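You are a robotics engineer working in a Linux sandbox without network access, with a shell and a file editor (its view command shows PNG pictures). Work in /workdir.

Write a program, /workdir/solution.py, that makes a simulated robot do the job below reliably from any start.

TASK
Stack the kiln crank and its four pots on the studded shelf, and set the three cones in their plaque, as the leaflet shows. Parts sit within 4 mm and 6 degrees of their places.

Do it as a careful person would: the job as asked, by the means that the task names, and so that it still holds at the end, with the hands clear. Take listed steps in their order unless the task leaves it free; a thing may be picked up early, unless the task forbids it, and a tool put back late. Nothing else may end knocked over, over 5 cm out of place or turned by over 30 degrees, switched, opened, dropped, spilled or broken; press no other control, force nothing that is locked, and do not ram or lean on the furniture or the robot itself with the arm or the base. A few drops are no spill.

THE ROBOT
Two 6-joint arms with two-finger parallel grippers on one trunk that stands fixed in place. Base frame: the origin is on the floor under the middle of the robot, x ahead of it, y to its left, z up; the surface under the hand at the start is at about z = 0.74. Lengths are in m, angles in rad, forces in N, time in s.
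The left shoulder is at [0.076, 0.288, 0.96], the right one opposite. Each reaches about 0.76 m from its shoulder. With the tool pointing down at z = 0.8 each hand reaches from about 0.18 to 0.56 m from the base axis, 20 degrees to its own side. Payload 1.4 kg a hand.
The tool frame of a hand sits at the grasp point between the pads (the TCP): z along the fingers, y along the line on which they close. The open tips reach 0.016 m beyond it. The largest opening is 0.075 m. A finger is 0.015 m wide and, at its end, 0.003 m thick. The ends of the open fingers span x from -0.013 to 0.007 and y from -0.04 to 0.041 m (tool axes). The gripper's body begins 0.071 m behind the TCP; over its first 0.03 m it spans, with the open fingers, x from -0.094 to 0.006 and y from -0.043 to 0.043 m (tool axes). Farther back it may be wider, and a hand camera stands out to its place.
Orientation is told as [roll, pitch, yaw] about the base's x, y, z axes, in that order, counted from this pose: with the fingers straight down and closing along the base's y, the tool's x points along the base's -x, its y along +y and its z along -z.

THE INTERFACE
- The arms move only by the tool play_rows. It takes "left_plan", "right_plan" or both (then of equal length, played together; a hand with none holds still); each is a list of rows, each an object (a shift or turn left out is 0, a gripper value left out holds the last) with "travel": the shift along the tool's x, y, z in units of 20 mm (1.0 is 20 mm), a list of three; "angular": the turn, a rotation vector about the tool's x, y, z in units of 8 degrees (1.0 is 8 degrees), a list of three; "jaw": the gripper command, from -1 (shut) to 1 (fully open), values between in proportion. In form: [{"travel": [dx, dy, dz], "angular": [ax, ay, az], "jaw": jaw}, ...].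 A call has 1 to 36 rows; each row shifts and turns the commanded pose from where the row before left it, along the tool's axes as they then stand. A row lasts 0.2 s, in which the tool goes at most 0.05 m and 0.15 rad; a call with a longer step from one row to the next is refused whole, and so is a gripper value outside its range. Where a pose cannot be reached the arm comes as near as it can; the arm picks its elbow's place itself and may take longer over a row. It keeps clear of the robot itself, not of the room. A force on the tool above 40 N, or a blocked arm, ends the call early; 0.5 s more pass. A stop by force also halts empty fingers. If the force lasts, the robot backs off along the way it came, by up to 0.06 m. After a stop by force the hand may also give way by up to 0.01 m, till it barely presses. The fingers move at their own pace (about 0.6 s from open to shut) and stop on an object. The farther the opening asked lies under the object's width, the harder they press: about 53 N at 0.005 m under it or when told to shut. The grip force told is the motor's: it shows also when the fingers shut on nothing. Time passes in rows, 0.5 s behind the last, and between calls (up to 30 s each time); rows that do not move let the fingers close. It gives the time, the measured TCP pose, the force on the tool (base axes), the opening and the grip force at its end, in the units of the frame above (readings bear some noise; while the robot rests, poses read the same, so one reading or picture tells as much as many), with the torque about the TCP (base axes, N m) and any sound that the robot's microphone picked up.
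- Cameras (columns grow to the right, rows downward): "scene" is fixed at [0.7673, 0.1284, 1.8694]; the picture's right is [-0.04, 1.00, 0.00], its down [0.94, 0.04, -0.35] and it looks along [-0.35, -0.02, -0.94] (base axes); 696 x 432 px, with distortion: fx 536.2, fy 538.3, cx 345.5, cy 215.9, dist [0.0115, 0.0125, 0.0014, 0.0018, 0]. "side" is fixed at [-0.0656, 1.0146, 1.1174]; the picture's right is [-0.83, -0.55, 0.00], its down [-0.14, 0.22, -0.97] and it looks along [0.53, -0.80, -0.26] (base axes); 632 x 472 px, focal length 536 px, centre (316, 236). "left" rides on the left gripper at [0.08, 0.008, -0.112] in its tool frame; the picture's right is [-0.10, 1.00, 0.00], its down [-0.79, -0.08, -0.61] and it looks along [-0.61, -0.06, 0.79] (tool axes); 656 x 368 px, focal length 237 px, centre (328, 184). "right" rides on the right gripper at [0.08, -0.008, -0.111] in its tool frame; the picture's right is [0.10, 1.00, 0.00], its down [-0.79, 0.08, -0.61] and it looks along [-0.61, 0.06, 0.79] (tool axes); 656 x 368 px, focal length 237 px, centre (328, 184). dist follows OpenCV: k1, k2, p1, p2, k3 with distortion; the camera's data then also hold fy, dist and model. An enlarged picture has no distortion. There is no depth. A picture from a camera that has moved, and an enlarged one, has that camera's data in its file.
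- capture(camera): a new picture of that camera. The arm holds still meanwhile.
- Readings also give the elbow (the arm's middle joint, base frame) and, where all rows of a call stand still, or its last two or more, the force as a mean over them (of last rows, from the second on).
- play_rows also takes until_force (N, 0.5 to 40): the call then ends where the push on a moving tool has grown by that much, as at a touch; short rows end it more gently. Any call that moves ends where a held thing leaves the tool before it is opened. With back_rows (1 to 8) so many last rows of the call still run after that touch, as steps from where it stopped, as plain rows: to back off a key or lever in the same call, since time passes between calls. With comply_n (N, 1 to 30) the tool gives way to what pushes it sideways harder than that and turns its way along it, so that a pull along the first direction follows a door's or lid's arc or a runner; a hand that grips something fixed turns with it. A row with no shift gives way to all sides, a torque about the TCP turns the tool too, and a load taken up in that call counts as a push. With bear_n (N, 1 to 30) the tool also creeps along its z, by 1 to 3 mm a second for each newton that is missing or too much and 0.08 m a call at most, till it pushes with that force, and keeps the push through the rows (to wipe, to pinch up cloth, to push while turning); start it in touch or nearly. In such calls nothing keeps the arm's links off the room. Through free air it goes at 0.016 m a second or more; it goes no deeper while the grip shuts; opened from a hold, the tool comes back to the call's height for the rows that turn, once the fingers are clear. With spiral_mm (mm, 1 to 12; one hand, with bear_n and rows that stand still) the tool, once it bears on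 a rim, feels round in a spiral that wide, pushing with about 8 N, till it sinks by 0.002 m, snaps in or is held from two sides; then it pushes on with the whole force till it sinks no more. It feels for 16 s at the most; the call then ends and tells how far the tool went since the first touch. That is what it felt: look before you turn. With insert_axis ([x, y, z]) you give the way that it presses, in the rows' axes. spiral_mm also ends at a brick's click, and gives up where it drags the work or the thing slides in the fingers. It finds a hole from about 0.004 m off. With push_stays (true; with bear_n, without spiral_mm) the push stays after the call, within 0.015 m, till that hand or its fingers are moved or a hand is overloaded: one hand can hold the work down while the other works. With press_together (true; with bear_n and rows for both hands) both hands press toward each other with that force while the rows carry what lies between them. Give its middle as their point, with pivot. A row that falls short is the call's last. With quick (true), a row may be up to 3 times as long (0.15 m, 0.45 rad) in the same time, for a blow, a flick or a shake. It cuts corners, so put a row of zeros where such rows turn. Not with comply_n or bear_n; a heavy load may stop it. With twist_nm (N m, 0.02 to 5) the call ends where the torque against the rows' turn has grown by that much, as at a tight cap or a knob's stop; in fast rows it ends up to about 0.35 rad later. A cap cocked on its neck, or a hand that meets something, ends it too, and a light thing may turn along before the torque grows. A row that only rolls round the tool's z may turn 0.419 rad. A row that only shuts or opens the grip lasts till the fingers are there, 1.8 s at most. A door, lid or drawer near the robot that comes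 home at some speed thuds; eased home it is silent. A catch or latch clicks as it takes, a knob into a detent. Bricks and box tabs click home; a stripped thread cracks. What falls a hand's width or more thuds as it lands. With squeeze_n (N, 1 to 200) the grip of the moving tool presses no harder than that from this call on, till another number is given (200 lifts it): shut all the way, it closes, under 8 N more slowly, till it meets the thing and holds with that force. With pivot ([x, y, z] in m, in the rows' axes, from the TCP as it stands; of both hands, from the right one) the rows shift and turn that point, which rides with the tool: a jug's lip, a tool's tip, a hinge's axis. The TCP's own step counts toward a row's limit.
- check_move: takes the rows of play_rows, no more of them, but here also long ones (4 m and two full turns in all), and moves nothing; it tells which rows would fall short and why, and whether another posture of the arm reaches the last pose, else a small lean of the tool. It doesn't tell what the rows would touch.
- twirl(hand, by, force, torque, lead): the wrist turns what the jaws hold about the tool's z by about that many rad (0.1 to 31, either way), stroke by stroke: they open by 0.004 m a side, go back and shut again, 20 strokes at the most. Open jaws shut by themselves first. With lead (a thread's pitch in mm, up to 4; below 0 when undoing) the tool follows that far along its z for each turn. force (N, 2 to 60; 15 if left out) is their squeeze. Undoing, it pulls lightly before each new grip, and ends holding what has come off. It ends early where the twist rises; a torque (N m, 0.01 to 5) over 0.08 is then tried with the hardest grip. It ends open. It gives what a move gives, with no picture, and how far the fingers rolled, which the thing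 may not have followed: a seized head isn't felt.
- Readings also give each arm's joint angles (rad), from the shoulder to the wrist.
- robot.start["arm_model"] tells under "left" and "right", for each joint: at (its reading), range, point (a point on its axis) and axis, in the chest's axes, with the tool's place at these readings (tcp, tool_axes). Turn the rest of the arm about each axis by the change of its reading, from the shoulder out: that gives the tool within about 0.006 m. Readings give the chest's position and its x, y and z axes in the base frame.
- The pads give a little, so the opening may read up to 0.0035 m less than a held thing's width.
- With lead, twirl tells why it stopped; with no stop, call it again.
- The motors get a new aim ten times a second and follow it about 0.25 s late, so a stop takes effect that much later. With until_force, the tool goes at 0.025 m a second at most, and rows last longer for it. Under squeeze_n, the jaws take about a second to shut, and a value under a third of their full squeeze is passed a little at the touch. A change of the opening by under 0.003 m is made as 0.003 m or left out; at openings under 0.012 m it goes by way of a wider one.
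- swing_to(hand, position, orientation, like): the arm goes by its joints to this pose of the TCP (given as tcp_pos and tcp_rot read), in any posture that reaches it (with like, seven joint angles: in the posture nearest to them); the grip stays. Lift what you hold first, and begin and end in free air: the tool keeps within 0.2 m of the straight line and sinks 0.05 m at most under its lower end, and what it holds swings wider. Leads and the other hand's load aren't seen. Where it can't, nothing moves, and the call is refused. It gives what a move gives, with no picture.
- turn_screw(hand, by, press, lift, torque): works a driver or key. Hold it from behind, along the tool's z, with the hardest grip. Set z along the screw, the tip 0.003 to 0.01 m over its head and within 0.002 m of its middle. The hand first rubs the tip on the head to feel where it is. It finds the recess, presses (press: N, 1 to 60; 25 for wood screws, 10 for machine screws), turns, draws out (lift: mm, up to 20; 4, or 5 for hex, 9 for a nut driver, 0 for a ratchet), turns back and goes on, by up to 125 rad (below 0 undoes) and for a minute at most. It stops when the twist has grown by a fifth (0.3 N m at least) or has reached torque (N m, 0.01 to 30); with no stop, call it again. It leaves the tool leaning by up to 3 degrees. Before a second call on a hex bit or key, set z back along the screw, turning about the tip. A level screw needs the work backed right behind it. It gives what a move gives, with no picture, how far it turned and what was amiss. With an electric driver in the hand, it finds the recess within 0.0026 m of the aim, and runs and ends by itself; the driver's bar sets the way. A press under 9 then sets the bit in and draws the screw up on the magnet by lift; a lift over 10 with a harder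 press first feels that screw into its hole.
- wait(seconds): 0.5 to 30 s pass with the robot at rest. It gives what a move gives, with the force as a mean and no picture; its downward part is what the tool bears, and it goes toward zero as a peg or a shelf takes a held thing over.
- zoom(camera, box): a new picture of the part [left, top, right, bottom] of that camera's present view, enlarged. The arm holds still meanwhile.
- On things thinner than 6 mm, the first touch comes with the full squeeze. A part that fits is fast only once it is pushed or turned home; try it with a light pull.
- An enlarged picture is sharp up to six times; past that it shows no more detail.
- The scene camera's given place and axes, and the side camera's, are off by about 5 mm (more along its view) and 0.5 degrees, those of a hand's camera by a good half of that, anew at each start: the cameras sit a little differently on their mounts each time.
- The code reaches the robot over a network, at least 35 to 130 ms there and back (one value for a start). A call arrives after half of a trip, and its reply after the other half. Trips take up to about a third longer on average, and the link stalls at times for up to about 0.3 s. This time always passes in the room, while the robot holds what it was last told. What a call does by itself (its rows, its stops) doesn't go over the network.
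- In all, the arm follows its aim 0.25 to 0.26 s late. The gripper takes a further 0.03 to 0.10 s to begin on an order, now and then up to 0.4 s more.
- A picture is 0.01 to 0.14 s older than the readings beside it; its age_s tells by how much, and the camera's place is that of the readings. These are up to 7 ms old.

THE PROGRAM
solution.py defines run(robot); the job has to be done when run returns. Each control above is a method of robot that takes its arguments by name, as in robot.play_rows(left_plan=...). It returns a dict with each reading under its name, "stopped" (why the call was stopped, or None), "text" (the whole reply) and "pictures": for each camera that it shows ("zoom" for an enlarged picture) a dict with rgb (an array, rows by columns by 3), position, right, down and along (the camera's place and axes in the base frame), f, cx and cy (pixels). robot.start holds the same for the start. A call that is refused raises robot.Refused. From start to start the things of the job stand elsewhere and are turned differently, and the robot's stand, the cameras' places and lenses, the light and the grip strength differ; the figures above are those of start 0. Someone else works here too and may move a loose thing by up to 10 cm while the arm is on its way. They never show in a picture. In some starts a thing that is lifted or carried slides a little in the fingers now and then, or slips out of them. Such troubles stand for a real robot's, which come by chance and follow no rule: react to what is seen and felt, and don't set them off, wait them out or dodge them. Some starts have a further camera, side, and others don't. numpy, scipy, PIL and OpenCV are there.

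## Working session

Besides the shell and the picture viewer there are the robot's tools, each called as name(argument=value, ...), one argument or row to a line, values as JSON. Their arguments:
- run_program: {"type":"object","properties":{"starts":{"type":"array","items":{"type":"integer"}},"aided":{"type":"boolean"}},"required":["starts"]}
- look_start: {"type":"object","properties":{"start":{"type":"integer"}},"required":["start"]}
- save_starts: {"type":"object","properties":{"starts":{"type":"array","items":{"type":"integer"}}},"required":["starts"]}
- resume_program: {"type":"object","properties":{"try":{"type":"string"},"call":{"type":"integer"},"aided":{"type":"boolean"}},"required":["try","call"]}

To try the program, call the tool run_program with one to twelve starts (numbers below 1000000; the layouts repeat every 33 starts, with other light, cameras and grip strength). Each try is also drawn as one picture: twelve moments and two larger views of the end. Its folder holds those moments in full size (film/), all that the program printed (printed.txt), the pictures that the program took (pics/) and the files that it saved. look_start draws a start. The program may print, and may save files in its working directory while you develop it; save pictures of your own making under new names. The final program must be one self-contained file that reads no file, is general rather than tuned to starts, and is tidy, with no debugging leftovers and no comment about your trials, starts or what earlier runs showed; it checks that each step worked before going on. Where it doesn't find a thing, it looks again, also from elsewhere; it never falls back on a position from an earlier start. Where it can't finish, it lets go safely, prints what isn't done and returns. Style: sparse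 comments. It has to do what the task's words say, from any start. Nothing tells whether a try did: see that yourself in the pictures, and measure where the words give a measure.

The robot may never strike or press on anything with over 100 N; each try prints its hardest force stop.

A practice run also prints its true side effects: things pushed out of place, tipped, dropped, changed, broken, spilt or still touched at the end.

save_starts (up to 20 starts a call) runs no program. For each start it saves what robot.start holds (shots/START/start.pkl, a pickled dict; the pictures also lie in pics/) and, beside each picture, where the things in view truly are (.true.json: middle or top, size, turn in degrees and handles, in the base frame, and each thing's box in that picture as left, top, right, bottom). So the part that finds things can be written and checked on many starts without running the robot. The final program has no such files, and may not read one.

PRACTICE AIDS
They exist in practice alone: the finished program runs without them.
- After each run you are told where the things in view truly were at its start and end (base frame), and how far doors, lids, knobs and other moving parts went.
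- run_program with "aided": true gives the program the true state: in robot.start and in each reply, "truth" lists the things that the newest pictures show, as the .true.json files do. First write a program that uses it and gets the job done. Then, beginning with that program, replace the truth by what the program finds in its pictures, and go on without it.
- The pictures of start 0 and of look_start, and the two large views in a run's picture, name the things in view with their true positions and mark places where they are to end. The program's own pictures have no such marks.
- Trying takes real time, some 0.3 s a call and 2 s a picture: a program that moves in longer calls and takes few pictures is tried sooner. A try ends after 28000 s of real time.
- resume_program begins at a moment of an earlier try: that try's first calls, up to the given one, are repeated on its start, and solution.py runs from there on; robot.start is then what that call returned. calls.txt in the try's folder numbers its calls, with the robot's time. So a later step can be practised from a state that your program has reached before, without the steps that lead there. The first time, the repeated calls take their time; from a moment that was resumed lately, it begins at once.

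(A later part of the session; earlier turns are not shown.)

```bash
cd /workdir && wc -l src/*.py dev.py && cat src/job.py
```

```text
   276 src/arm.py
   140 src/find.py
   391 src/job.py
   117 src/kin.py
   173 src/plan.py
   111 src/room.py
   286 src/shapes.py
   273 src/sight.py
   321 src/vision.py
   146 dev.py
  2234 total
from sight import *
from contextlib import suppress

GUIDES = {'tall': 0.0082, 'short': 0.0084, 'setter': PEG, **dict.fromkeys(CONES, 0.0159 - SOCKET)}
LEVELS = (('blue', 'tall', 0.07), ('pink', 'short', 0.04), ('green', 'short', 0.04))
PLAQUE_AT = (0, -0.1025, SHELF_TOP)


def sits(body, goal, slack):
    """Whether a body stands in a place."""
    off = body.p - goal.p
    turn = wrap(body.yaw - goal.yaw, PERIODS[body.kind]) if body.kind in PERIODS else 0
    return math.hypot(*off[:2]) < slack and abs(off[2]) < 0.002 and body.lean < 0.08 and abs(turn) < 25 * slack


def leaflet(room, skip):
    """The leaflet's places up to its first unfinished step, each with the part that fills it or None."""
    shelf, steps = room.one('shelf'), []
    if shelf is None:
        return [(Body('shelf', SHAPES['shelf'], TABLE * UP), None)]

    def slack(body):
        over = [b for b in room.bodies if b not in skip and b.p[2] > body.p[2] + 0.003]
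        return 0.01 if any(math.dist(b.p[:2], body.p[:2]) < 0.035 for b in over) else body.slack

    def step(kind, places, R):
        goals = [Body(kind, SHAPES[kind], p, R) for p in places]
        parts = [next((b for b in room.all(kind) if b not in skip and sits(b, g, slack(b))), None) for g in goals]
        steps.extend(zip(goals, parts))
        return all(parts) and parts

    studs = sorted(STUDS, key=lambda s: -shelf.at(s)[0])
    z, hub, pegs = SHELF_TOP, shelf.p, shelf.at(studs)
    for pot, pillar, height in LEVELS:
        if not step(pot, [toward((hub + shelf.p) / 2, shelf.at(z * UP), 0)], shelf.R):
            return steps
        pillars = step(pillar, [toward(p, shelf.at(s + z * UP), 0.0004) for p, s in zip(pegs, studs)], shelf.R)
        if not pillars:
            return steps
        z, pegs = z + height, np.array([b.at(height * UP) for b in pillars])
        turn = sum(np.cross(s, shelf.local(p))[2] for p, s in zip(pegs, studs)) / (3 * RING ** 2)
        setter = step('setter', [toward(pegs.mean(0), shelf.at(z * UP), 0)], shelf.R @ rz(turn))
        if not setter:
            return steps
        z, hub = z + PLATE, setter[0].p
    if step('yellow', [toward((hub + shelf.p) / 2, shelf.at(z * UP), 0)], shelf.R):
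        for plaque in step('plaque', [shelf.at(PLAQUE_AT)], shelf.R) or ():
            for kind, at in zip(CONES, SOCKETS['plaque']):
                step(kind, [plaque.at(at)], plaque.R)
    return steps


class Job:
    def __init__(self, robot):
        self.sight = Sight(robot)
        self.room = self.sight.room
        self.arms = [Arm(robot, hand) for hand in SIDE]
        self.robot, self.busy, self.move = robot, self.arms[0], None
        self.rests, self.shunned, self.placed = {}, [], []

    def other(self, arm):
        return self.arms[arm is self.arms[0]]

    def park(self, arm):
        """Takes an arm aside, out of the scene camera's way."""
        if arm not in self.rests:
            eye = self.sight.eye.p
            rays = lifted(spots_in(self.room.area, 0.03), TABLE) - eye
            rays /= np.linalg.norm(rays, axis=1)[:, None]

            def shade(q):
                balls = arm.balls(q[None], OPEN)[1][0, 2 * len(PADS) - 3:]
                off = balls[:, :3] - eye
                near = (off ** 2).sum(1) - (rays @ off.T) ** 2 < (balls[:, 3] + 0.015) ** 2
                return near.any(1).mean() + 0.015 * np.linalg.norm(q - arm.q) + 0.1 * arm.pose(q)[0][0]

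            self.rests[arm] = sorted((q for q in arm.havens() if q[0] * SIDE[arm.hand] > 0.3), key=shade)
        for q in self.rests[arm]:
            if np.abs(q - arm.q).max() < 0.06:
                return
            clear = self.room.sweep_gaps(arm, [q], arm.width, None)[1][0] > 0.019
            path = clear and self.room.route(arm, q, self.other(arm), arm.width)
            if path:
                return arm.follow(path)
        raise Trouble(f'the {arm.hand} arm has no way out')

    def go(self, arm, q, width=None):
        """Brings an arm to a posture, and its empty fingers to an opening."""
        self.park(self.other(arm))
        self.busy = arm
        if width is not None and width < arm.width - 0.002:
            arm.grip(width)
        path = self.room.route(arm, q, self.other(arm), arm.width)
        if path is None:
            raise Trouble(f'the {arm.hand} arm has no free way')
        arm.follow(path)
        if width is not None and width > arm.width + 0.002:
            arm.grip(width)

    def peer(self, arm, spots, weights):
        """Looks at points from a good place; returns the fit and how well each point was seen."""
        for q, seen in self.sight.vantages(arm, spots, weights)[:6]:
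            self.park(self.other(arm))
            path = self.room.route(arm, q, self.other(arm), arm.width)
            if path:
                self.busy = arm
                arm.follow(path)
                return self.sight.look(arm), seen
        return None, np.zeros(len(spots))

    def begin(self):
        """Maps the table and lets each arm find itself in that map."""
        sight, room = self.sight, self.room
        for arm in self.arms[::-1]:
            self.park(arm)
        sight.survey()
        spots = lifted(spots_in(room.area, 0.03), TABLE + 0.02)
        unseen = np.ones(len(spots))
        for arm in self.arms:
            sight.find_mount(arm)
            good = 0
            for _ in range(7):
                known = np.exp(-(cdist(spots, [b.p for b in room.bodies] + [[9, 9, 9]]) / 0.06) ** 2).sum(1)
                fit, seen = self.peer(arm, spots, unseen * (0.3 + np.minimum(known, 2)))
                unseen *= 1 - (0.8 if fit else 0.4) * seen
                if fit:
                    sight.scan(fit.views[0], list(sight.missing()), blockers=fit.riders)
                    good += 1
                if good == 3:
                    break
            else:
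                raise Trouble(f'the {arm.hand} camera shows nothing known')
        room.furnish(room.corner, np.mean([arm.x[PART['base']][:3] for arm in self.arms], 0))

    def review(self):
        """Looks for what is missing, and for what is not where it was."""
        sight, room = self.sight, self.room
        spots = lifted(spots_in(room.area, 0.025), TABLE + 0.02)
        unseen = np.ones(len(spots))
        for attempt in range(12):
            if not sight.suspects and not sight.missing():
                sight.lost = []
                return
            suspects = list(sight.suspects)
            if attempt == 0:
                fit = sight.look(self.busy)
            elif attempt == 1:
                for arm in (self.busy, self.other(self.busy)):
                    self.park(arm)
                fit = sight.overview()
            else:
                hints = [b.p + 0.02 * UP for b in suspects]
                pts = np.vstack([spots] + hints)
                near = np.exp(-(cdist(spots, hints + sight.lost + [[9, 9, 9]]) / 0.12) ** 2).sum(1)
                weights = np.r_[unseen * (0.05 + near), [40] * len(hints)]
                arm = max((a for a in self.arms if a.held is None),
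                          key=lambda a: weights @ np.exp(-(cdist(pts, [arm_root(a.hand)])[:, 0] / 0.4) ** 2))
                fit, seen = self.peer(arm, pts, weights)
                unseen *= 1 - 0.8 * seen[:len(spots)]
            if fit:
                for body in suspects:
                    share, count = fit.support([body])
                    if body in sight.suspects and count > 15 and share < 0.4:
                        sight.lose(body)
                sight.scan(fit.views[0], list(sight.missing()), blockers=fit.riders)
                sight.scan_fallen(fit.views[0], fit.riders)

    def check(self, arm, focus, target=None):
        """A close look that has to agree with the map."""
        fit = self.sight.look(arm, focus, target) or self.sight.look(arm, focus, target)
        if fit is None:
            raise Trouble(f'the {arm.hand} camera does not show what was expected')
        for body in self.sight.suspects:
            if np.linalg.norm(body.p - arm.tool()[0]) < 0.1 + body.shape.radius:
                raise Trouble(f'the {body.kind} is not where it was')
        return fit

    def pick(self, move):
        take, body, planned = move.take, move.body, move.body.copy()
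        arm, grasp, up = take.arm, take.grasp, rise_for(body) * UP
        p, R = take.tool_at(body)
        self.go(arm, arm.joints(p + up, R), grasp.openings[0])

        def sight_on():
            body.doubt = standing_doubt(body, 0.002, 0.03)
            self.check(arm, [body], body)
            if np.linalg.norm(body.p - planned.p) > 0.005 or np.linalg.norm(log(body.R @ planned.R.T)) > 0.2:
                raise Trouble(f'the {body.kind} has shifted')
            return take.tool_at(body)

        p, R = sight_on()
        arm.shift(p + 0.7 * up, R)
        arm.settle(p + 0.7 * up, R, 0.002, 0.005)
        arm.shift(p + 0.005 * UP, R)
        p, R = sight_on()
        arm.settle(p, R, 0.0012, 0.0012)
        arm.grip(0, grasp.squeeze)
        if abs(arm.width - grasp.width + 0.001) > 0.004:
            found = arm.width
            arm.grip(grasp.openings[0])
            raise Trouble(f'the fingers closed to {found:.3f} m on the {body.kind}')
        arm.hold(body)
        arm.centre(rz(take.spin) @ grasp.point, rz(take.spin) @ grasp.poses[1][1][:, 1])
        arm.shift(arm.tool()[0] + up, R, gain=1)
        self.check(arm, [body])

    def place(self, give, seat):
        arm, body, load = give.arm, give.arm.held, give.arm.load
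        guide, aside = GUIDES.get(body.kind, 0.0) * (seat().p[2] > TABLE + 0.001), np.zeros(3)

        def over(height):
            goal = seat()
            return arm.tool_for(goal.p + height * UP + aside, goal.R @ rz(give.spin))

        def sight_on():
            self.check(arm, [body, seat()])
            if np.linalg.norm(arm.load[0] - load[0]) > 0.005 or np.linalg.norm(log(arm.load[1] @ load[1].T)) > 0.1:
                raise Trouble(f'the {body.kind} has slid in the fingers')

        def lower(attempt):
            if guide:
                arm.shift(*over(guide - 0.004), pace=0.15, gain=0)
                if body.p[2] - seat().p[2] > guide - 0.0018 and (attempt < 3 or body.kind in CONES):
                    return False
            arm.shift(*over(0.0), pace=0.15, gain=0)
            arm.droop = arm.bare_droop
            arm.shift(*over(-0.002), pace=0.15, gain=0)
            off = body.p - seat().p
            high = 0.005 if guide and body.kind in CONES else 0.002
            return off[2] < high and (guide or math.hypot(*off[:2]) < 0.0015 + 0.0004 * attempt)

        self.go(arm, arm.joints(*over(RISE)))
        sight_on()
        for attempt, beyond in enumerate((0, -0.0022, 0.0022, 0, -0.0038, 0.0038)):
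            aside = unit((body.p - arm.eye().p) * [1, 1, 0]) * beyond * (guide > 0)
            arm.shift(*over(guide + 0.009))
            sight_on()
            arm.settle(*over(guide + 0.003), 0.0007 if body.kind in CONES else 0.001, 0.0015, arm.load[0])
            loaded = arm.droop
            if lower(attempt):
                break
            arm.droop = loaded
        else:
            raise Trouble(f'the {body.kind} does not go home')
        goal = seat()
        arm.grip(give.grasp.openings[1])
        arm.held = None
        body.p[2], body.R = goal.p[2], rz(body.yaw)
        body.doubt = standing_doubt(body, 0.0015, 0.02)
        self.placed.append(body)
        body.slack = 0.005 if guide else min(0.002 + 0.0004 * self.placed.count(body), 0.0035)
        p, R = arm.tool()
        arm.shift(p + RISE * UP, R)
        self.check(arm, [body], body)

    def steps(self):
        return leaflet(self.room, [a.held for a in self.arms])

    def deliver(self, arm, index):
        """Sets the held part in its place in the leaflet, or else on the table to be taken anew."""
        body, move, goal = arm.held, self.move, self.steps()[index][0]
        grasp = move.take.grasp.as_held(arm.load)

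        def seat():
            now = self.steps()
            if len(now) <= index:
                raise Trouble('the stack has come apart')
            return now[index][0]

        def options():
            if move.goal.p[2] > TABLE + 0.001 and goal.kind == body.kind and move.setbacks < 3:
                yield seat
            for spot in free_spots(self.room, body, lambda spots: 3 * np.linalg.norm(spots - near, axis=1)):
                yield lambda: spot

        near = move.goal.p if move.goal.p[2] < TABLE + 0.001 else move.origin
        for option in options():
            for give in stances(self.room, arm, option(), [grasp], RISE, [body], True, 0.0).values():
                return self.place(give, option)
        raise Trouble(f'there is no place for the {body.kind}')

    def advance(self):
        """Takes or sets one part toward the leaflet's next open place; returns False when there is none."""
        if self.room.one('shelf') is None:
            raise Trouble('the shelf was not found')
        steps = self.steps()
        index = next((k for k, (_, part) in enumerate(steps) if part is None), None)
        if index is None:
            return False
        for arm in self.arms:
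            if arm.held is not None:
                self.deliver(arm, index)
                return True
        goal, seated = steps[index][0], [part for _, part in steps if part is not None]
        for part in seated:
            part.slack = max(part.slack, 0.0035)
        bodies = [b for b in self.room.all(goal.kind) if b not in seated]
        if not bodies:
            raise Trouble(f'no {goal.kind} was found')
        self.move = plan_move(self.room, self.arms, bodies, goal, self.shunned)
        if self.move is None:
            raise Trouble(f'no arm can bring the {goal.kind} to its place')
        self.pick(self.move)
        return True

    def recover(self):
        """After a setback: finds out what the hands hold, and lifts the busy one clear."""
        reply = self.robot.wait(seconds=1.5)
        for arm in self.arms:
            arm.read(reply)
            if arm.held is not None and arm.width < EMPTY:
                self.sight.lose(arm.held)
                arm.held, arm.droop = None, arm.bare_droop
        if self.move is not None:
            self.move.setbacks += 1
            self.shunned = self.shunned[-3:] + [(self.move.body, self.move.take)]
        arm = self.busy
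        p, R = arm.tool()
        for height in (0.08, 0.06, 0.04, 0.025) if p[2] < TABLE + 0.26 else ():
            path = arm.rough_joints(p + np.linspace(0, height, 7)[:, None] * UP, R)
            if within(path, 0.02).all():
                gaps = self.room.sweep_gaps(arm, path, arm.width, self.other(arm))[1]
                if gaps.min() > min(gaps[0] - 0.002, 0.002):
                    return arm.shift(p + height * UP, R)

    def confirm(self):
        """A last look from above, with the hands clear."""
        for arm in (self.busy, self.other(self.busy)):
            self.park(arm)
        self.sight.overview()
        self.review()
        return self.unfinished() is None

    def unfinished(self):
        """The kind of the first part that is not in its place."""
        return next((goal.kind for goal, part in self.steps() if part is None), None)

    def work(self):
        """Goes on till the job is done, or till setbacks pile up with no headway."""
        begun, troubled, setbacks, furthest = False, False, 0, 0
        for _ in range(160):
            try:
                if troubled:
                    troubled = False
                    self.recover()
                if not begun:
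                    self.begin()
                    begun = True
                self.review()
                if not self.advance() and self.confirm():
                    return
                seated = sum(part is not None for _, part in self.steps())
                setbacks, furthest = setbacks * (seated <= furthest), max(furthest, seated)
            except Trouble as trouble:
                print('Setback:', trouble)
                troubled, setbacks = True, setbacks + 1
                if setbacks > 10:
                    return

    def let_go(self, arm):
        """Leaves what a hand still holds on the nearest clear spot, or else on whatever lies below."""
        body = arm.held
        grasp = self.move.take.grasp.as_held(arm.load)
        for spot in free_spots(self.room, body, lambda spots: np.linalg.norm(spots - body.p, axis=1)):
            for give in stances(self.room, arm, spot, [grasp], RISE, [body], True, 0.0).values():
                with suppress(Trouble):
                    self.place(give, lambda: spot)
                if arm.held is None:
                    return
        with suppress(Trouble):
            p, R = arm.tool()
            arm.shift(p - (body.at(body.shape.corners)[:, 2].min() - TABLE) * UP, R, pace=0.15, until_force=6)
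        arm.grip(grasp.openings[0])
        arm.held = None

    def finish(self):
        """Empties the hands and takes them clear."""
        for arm in (self.busy, self.other(self.busy)):
            with suppress(Trouble):
                if arm.held is not None:
                    self.let_go(arm)
            with suppress(Trouble):
                self.park(arm)


def run(robot):
    job = Job(robot)
    job.work()
    job.finish()
    kind = job.unfinished()
    print(f'Not done: the {kind} part is not in its place, nor what follows it in the leaflet.' if kind else 'Done.')
```

```bash
cd /workdir && cat src/sight.py
```

```text
from plan import *
from itertools import permutations, product

SURE = 0.55
FLOOR = doubt_of(0.0004, 0.0003, 0.004, 0.004)
PLAY = np.array([0.0012, 0.0006, 0.0004, 0.008, 0.008, 0.025])  # how a held part may lie off its grip
CONE_PLAY = np.array([0.001, 0.0004, 0.0004, 0.015, 0.04, 0.008])
SLIDES = grid((0.018, 0.001), 0, 0, 0, 0, (0.45, 0.03))
FAR_SLIDES = grid((0.03, 0.0015), (0.012, 0.002), 0, 0, 0, (0.9, 0.05))
LOST, SOCKET = 0.015, 0.0051
SOCKETS = {'rack': [(x, 0.002, SOCKET) for x in (-0.036, 0, 0.036)], 'plaque': [(x, 0.002, SOCKET) for x in (-0.028, 0, 0.028)]}
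FLIPS = {'rack': (0, 0, 0), 'plaque': (0, 0, 0), **dict.fromkeys(CONES, (0, -0.004, 0))}
UPRIGHT, FLAT, OVER = (0.0, np.eye(3)), rx(math.pi / 2), rx(math.pi)
RESTS = {
    'setter': [UPRIGHT],
    'plaque': [UPRIGHT, (0.015, FLAT), (0.015, FLAT.T), (0.0159, OVER)],
    **{k: [UPRIGHT, (SHAPES[k].radius, FLAT)] for k in PILLARS},
    **{k: [UPRIGHT, (SHAPES[k].radius, FLAT), (SHAPES[k].height, OVER)] for k in POTS},
    **dict.fromkeys(CONES, [UPRIGHT, (0.0043, rx(-math.pi / 2 - 0.04))]),
}


def zoom_box(lens, middle, times):
    """The box of an enlarged picture round a pixel."""
    size = lens[2]
    half = size / times / 2
    middle = np.clip(middle, half, size - half)
    return [int(round(v)) for v in np.r_[middle - half, middle + half]]


def pixels_in(lens, eye, pts):
    c = (pts - eye.p) @ eye.R
    return lens[1] + lens[0] * c[..., :2] / np.maximum(c[..., 2:], 1e-3)


def toward(p, ideal, reach):
    """A point moved a little toward where it would ideally be."""
    off = (ideal - p) * [1, 1, 0]
    return np.r_[(p + off * min(1, reach / (np.linalg.norm(off) + 1e-9)))[:2], ideal[2]]


def blur_of(root):
    """The doubt of a camera's direction."""
    return np.linalg.norm(root[3:], axis=1).max()


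def grip_twists(arm):
    """Twists of the held body: shifts downward, outward and across the pads, and turns about those ways."""
    p, R = arm.tool()
    out = unit(np.cross(R[:, 1], UP))
    ways = np.c_[np.cross(R[:, 1], out), out, R[:, 1]]
    return np.block([[ways, np.cross(ways.T, arm.held.p - p).T], [np.zeros((3, 3)), ways]])


class Sight:
    """Keeps the room's bodies and the arms' faults in step with the cameras."""

    def __init__(self, robot):
        self.robot, self.scene = robot, robot.start['pictures']['scene']
        self.eye = eye_of(self.scene)
        self.room = Room(find_corner(View(self.scene, self.eye)))
        self.suspects, self.lost = set(), []

    def picture(self, camera, box=None):
        if box is None:
            return self.robot.capture(camera=camera)['pictures'][camera]
        return self.robot.zoom(camera=camera, box=box)['pictures']['zoom']

    def mosaic(self):
        """The table in the scene camera, pieced together from enlarged pictures."""
        lens, area = lens_of(self.scene), self.room.area + [-0.03, 0.03]
        spots = spots_in(area, 0.02)
        uv = pixels_in(lens, self.eye, np.vstack([lifted(spots, TABLE), lifted(spots, TABLE + 0.09)]))
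        uv = uv[((uv > 0) & (uv < lens[2])).all(1)]
        times = float(np.clip((self.eye.p[2] - TABLE) / lens[0] / 0.0009, 1.5, 6))
        low, span, tile = uv.min(0), np.ptp(uv, axis=0), lens[2] / times * 0.9
        f, centre = lens[0] * times, (lens[1] - low) * times
        rgb = np.zeros((int(span[1] * times), int(span[0] * times), 3), np.uint8)
        for cell in np.unique((uv - low) // tile, axis=0):
            part = self.picture('scene', zoom_box(lens, low + (cell + 0.5) * tile, times))
            k = f / part['f']
            M = np.c_[k * np.eye(2), centre - 0.5 - k * (np.array([part['cx'], part['cy']]) - 0.5)]
            cv2.warpAffine(np.ascontiguousarray(part['rgb'][:, :, :3]), M, rgb.shape[1::-1], rgb, cv2.INTER_LINEAR,
                           cv2.BORDER_TRANSPARENT)
        return View({'rgb': rgb, 'f': f, 'cx': centre[0], 'cy': centre[1]}, self.eye)

    def survey(self):
        """The first map, from the scene camera."""
        view = self.mosaic()
        for kinds, least in ((('shelf', 'setter'), 0.35), (COUNTS, SURE)):
            self.room.bodies = []
            self.scan(view, kinds, least)
            loose = {b: spread_of(standing_doubt(b, 0.02, 0.05)) for b in self.room.bodies}
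            Fit([view], self.room.bodies, loose, spread_of(doubt_of(0.002, 0.012, 0.008, 0.002))).settle()
        self.room.furnish(find_corner(view), np.zeros(3))

    def missing(self):
        counts = {**COUNTS, **dict.fromkeys(CONES, 1)}
        return {kind: n - len(self.room.all(kind)) for kind, n in counts.items() if n > len(self.room.all(kind))}

    def admit(self, body):
        body.doubt = standing_doubt(body, 0.002, 0.03)
        self.room.bodies.append(body)

    def lose(self, body):
        self.room.bodies.remove(body)
        self.suspects.discard(body)
        self.lost.append(body.p)

    def overview(self):
        """The scene camera's view, lined up with the map; marks the bodies that it doesn't show."""
        view, bodies = self.mosaic(), self.room.bodies
        fit = Fit([view], bodies, {b: spread_of(b.doubt) for b in bodies}, spread_of(doubt_of(0.002, 0.004, 0.003, 0.002)))
        fit.settle()
        for body in bodies:
            share, count = fit.support([body])
            if share < 0.25 and count > 20:
                self.suspects.add(body)
        return fit

    def scan_fallen(self, view, blockers):
        """Adds the missing bodies that a view shows in any way that they can rest, on the table or on the stack."""
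        room = self.room
        levels = [(TABLE, room.area)] + [(b.p[2] + top, b.p[:2, None] + [-r, r]) for kind, top, r in
                                         (('shelf', SHELF_TOP, 0.15), ('setter', PLATE, 0.06)) for b in room.all(kind)]
        for kind in set(self.missing()) - {'shelf', 'rack'}:
            found = [f for z, area in levels for height, R in RESTS[kind]
                     for f in search(view, kind, area, room.bodies + list(blockers), 1, Body(kind, SHAPES[kind], (z + height) * UP, R))]
            score, body = max(found, key=lambda f: f[0], default=(0, None))
            if score > SURE:
                self.admit(body)

    def scan(self, view, kinds, least=SURE, blockers=()):
        """Adds the missing bodies of these kinds that a view shows."""
        room = self.room
        for kind in kinds:
            count = self.missing().get(kind, 0)
            if count and kind not in CONES:
                for score, body in search(view, kind, room.area, room.bodies + list(blockers), count)[:count]:
                    if score > least:
                        self.admit(body)
        if room.one('rack') and set(kinds) & set(self.missing()) & set(CONES) or 'rack' in kinds and room.one('rack'):
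            self.scan_cones(view, room.one('rack'), blockers)

    def scan_cones(self, view, rack, blockers):
        """Tells the cones in the rack by colour, and which way round they stand."""
        room, kinds, options = self.room, [k for k in CONES if k in self.missing()], []
        for turn in (0, math.pi) if kinds else ():
            holder = rack.copy(R=rack.R @ rz(turn))
            free = [p for p in holder.at(SOCKETS['rack']) if all(np.linalg.norm(p - b.p) > 0.015 for b in room.all(*CONES))]
            order = max(permutations(free, min(len(kinds), len(free))),
                        key=lambda ps: sum(likeness(view, k, p + PROBES[k]).mean() for k, p in zip(kinds, ps)))
            cones = [Body(k, SHAPES[k], p, holder.R) for k, p in zip(kinds, order)]
            scores = [judge(view, b, room.bodies + cones + list(blockers), 0.003, 0.1) for b in cones]
            options.append((sum(scores), holder.R, [b for b, score in zip(cones, scores) if score > 0.4]))
        if options:
            _, R, cones = max(options, key=lambda o: o[0])
            rack.R = R if len(cones) > 1 else rack.R
            for body in cones:
                self.admit(body)

    def find_mount(self, arm):
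        """Learns how the hand camera sits from the fingers' edges."""
        eye = Eye(*arm.lens_pose())
        view = View(self.picture(arm.hand, zoom_box(arm.lens, arm.lens[1], 2)), eye)
        eye.p = eye.p + UP
        root = np.diag(SIZES[PART['mount']])
        fit = Fit([view], [Body('fingers', make_finger_edges(arm.width), UP)], {}, root, gap=2)
        fit.sweep(eye, grid((0.01, 0.001), (0.007, 0.001), (0.01, 0.001), 0, 0, 0), 4)
        if fit.settle((6, 5, 4, 3, 2, 2)).support()[0] < 0.4:
            return False
        arm.learn(np.eye(len(arm.x))[PART['mount']], root, fit.twist(eye), fit.covariance(eye))
        return True

    def align(self, arm, eye, root):
        """Fits the map and what the hand holds to a new picture from the hand's camera."""
        arm.carry()
        view, held, (p, R) = View(self.picture(arm.hand), eye), arm.held, arm.tool()
        riders = [Body('gripper', make_gripper(arm.width), p, R)]
        bodies = [b for b in self.room.bodies if np.linalg.norm(b.p - eye.p) < 0.55]
        loose = {b: spread_of(b.doubt) for b in bodies}
        if held is not None:
            loose[held] = grip_twists(arm) * (CONE_PLAY if held.kind in CONES else PLAY)
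            riders.append(held)
        fit = Fit([view], bodies, loose, root, riders[:1], riders, gap=3)
        if held is not None:
            fit.anchor(held, p + R @ arm.gripped[0], R @ arm.gripped[1])
        if blur_of(root) > LOST:
            fit.sweep(eye, grid(0, 0, 0, *[(0.12, 0.02)] * 3), 6)
            fit.sweep(eye, grid(*[(0.024, 0.012)] * 2, (0.012, 0.012), *[(0.04, 0.02)] * 3), 5)
        if blur_of(root) > 0.006:
            fit.sweep(eye, grid(*[(0.006, 0.006)] * 3, *[(0.03, 0.01)] * 3), 3)
        return fit.settle((6, 5, 4, 3, 2))

    def chase(self, fit, body, wanted):
        """Tries a standing body the other way round, and a little way off if it is wanted or fits badly."""
        share, count = fit.support([body])
        if count < 60 and not wanted or np.linalg.norm(body.p - fit.eye.p) > 0.28:
            return
        if body.kind in FLIPS and body.lean < 0.1 and (wanted or body.kind == 'rack'):
            fit.leap(body, np.r_[body.R @ FLIPS[body.kind], math.pi * UP][None], 0.05)
        turn = (0.3, min(0.1, 0.0015 / body.shape.radius)) if body.doubt[5] else 0
        twists = grid((0.012, 0.0012), (0.012, 0.0012), 0, 0, 0, turn)
        if wanted:
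            fit.leap(body, twists, 0.06)
        elif share < 0.45:
            fit.leap(body, twists, 0.25, spread_of(standing_doubt(body, 0.002, 0.03)))

    def look(self, arm, focus=(), target=None):
        """Corrects the arm, what it holds and the bodies in view from its camera; a focus is also seen enlarged."""
        eye, root, J = arm.expect()
        fit, held = self.align(arm, eye, root), arm.held
        standing = [b for b in fit.bodies if b is not held]
        for body in standing if blur_of(root) < LOST else ():
            self.chase(fit, body, body is target)
        if focus:
            uv = pixels_in(arm.lens, eye, np.vstack([b.at(b.shape.corners) for b in focus]))
            times = float(np.clip((arm.lens[2] / (np.ptp(uv, axis=0) + 16)).min(), 1.6, 4))
            box = zoom_box(arm.lens, (uv.min(0) + uv.max(0)) / 2, times)
            fit.views.append(View(self.picture(arm.hand, box), eye))
            fit.again((6, 4, 3, 2))
        slid = held is not None and fit.leap(held, SLIDES @ grip_twists(arm).T, 0.1)
        if held is not None and fit.support([held])[0] < 0.45:
            slid |= fit.leap(held, FAR_SLIDES @ grip_twists(arm).T, 0.2)
        astray = [b for b in standing for share, count in [fit.support([b])]
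                  if share < 0.35 and count > 30 and np.linalg.norm(b.p - eye.p) < 0.4]
        if astray:
            fit.without(astray)
        share, count = fit.support([b for b in standing if b not in astray])
        proven = share >= 0.5 and count >= 60 * (1 + len(astray))
        if not proven and (blur_of(root) > LOST or len(astray) > 2 or (count >= 60 and share < 0.45)):
            fit.undo()
            return None
        arm.learn(J, root, fit.twist(eye), fit.covariance(eye))
        if held is not None:
            arm.hold(held, slid)
        self.suspects.update(astray)
        for body in standing:
            share, count = fit.support([body])
            if share > 0.55 and count > 15:
                self.suspects.discard(body)
                body.doubt = np.maximum(np.sqrt(np.diag(fit.covariance(body))), FLOOR) * (body.doubt > 0)
        self.socket([b for b in standing if b.kind in CONES and b.lean < 0.1])
        return fit

    def socket(self, cones):
        """A cone cannot stand far from the middle of its socket."""
        for holder in self.room.all(*SOCKETS):
            for cone, at in product(cones, holder.at(SOCKETS[holder.kind])):
                if np.linalg.norm(cone.p - at) < 0.004 and abs(wrap(cone.yaw - holder.yaw, PERIODS[cone.kind])) < 0.3:
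                    cone.p = toward(at, cone.p, 0.0005)

    def vantages(self, arm, spots, weights):
        """Postures from which the hand camera sees most of these points, best first, with what each one sees."""
        az, r, z, tilt, roll = (a.ravel() for a in np.meshgrid(
            np.arange(-1.4, 1.5, 0.2), (0.16, 0.23, 0.3, 0.38, 0.46), (0.88, 0.94, 1.01), (-0.3, 0.0, 0.3), (-0.9, 0.0, 0.9)))
        R = rz(az) @ ry(-tilt) @ rz(roll) @ R0
        p = arm_root(arm.hand) * [1, 1, 0] + np.c_[r * np.cos(az), r * np.sin(az), z]
        q = arm.rough_joints(p, R)
        usable = within(q, 0.1) & (q[:, 2] > BEND + 0.4)
        p, R, q = p[usable], R[usable], q[usable]
        at, axes = arm.lens_pose()
        c = (spots - (p + R @ at)[:, None]) @ (R @ axes)
        uv = arm.lens[1] + arm.lens[0] * c[..., :2] / np.maximum(c[..., 2:], 1e-3)
        far = np.linalg.norm(c, axis=2)
        seen = ((uv > 25) & (uv < arm.lens[2] - 25)).all(2) * np.clip((0.55 - far) / 0.25, 0, 1)
        found, blocks = [], [b for b in self.room.bodies if b.p[2] > TABLE + 0.01]
        best = np.argsort(-seen @ weights)[:120]
        best = best[self.room.sweep_gaps(arm, q[best], OPEN, None)[1] > 0.018][:25] if len(best) else best
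        for k in best:
            gripper = Body('gripper', make_gripper(arm.width), p[k], R[k])
            found.append((q[k], seen[k] * ~hidden(Eye(p[k] + R[k] @ at, R[k] @ axes), spots, blocks + [gripper])))
        return sorted(found, key=lambda f: -f[1] @ weights)
```

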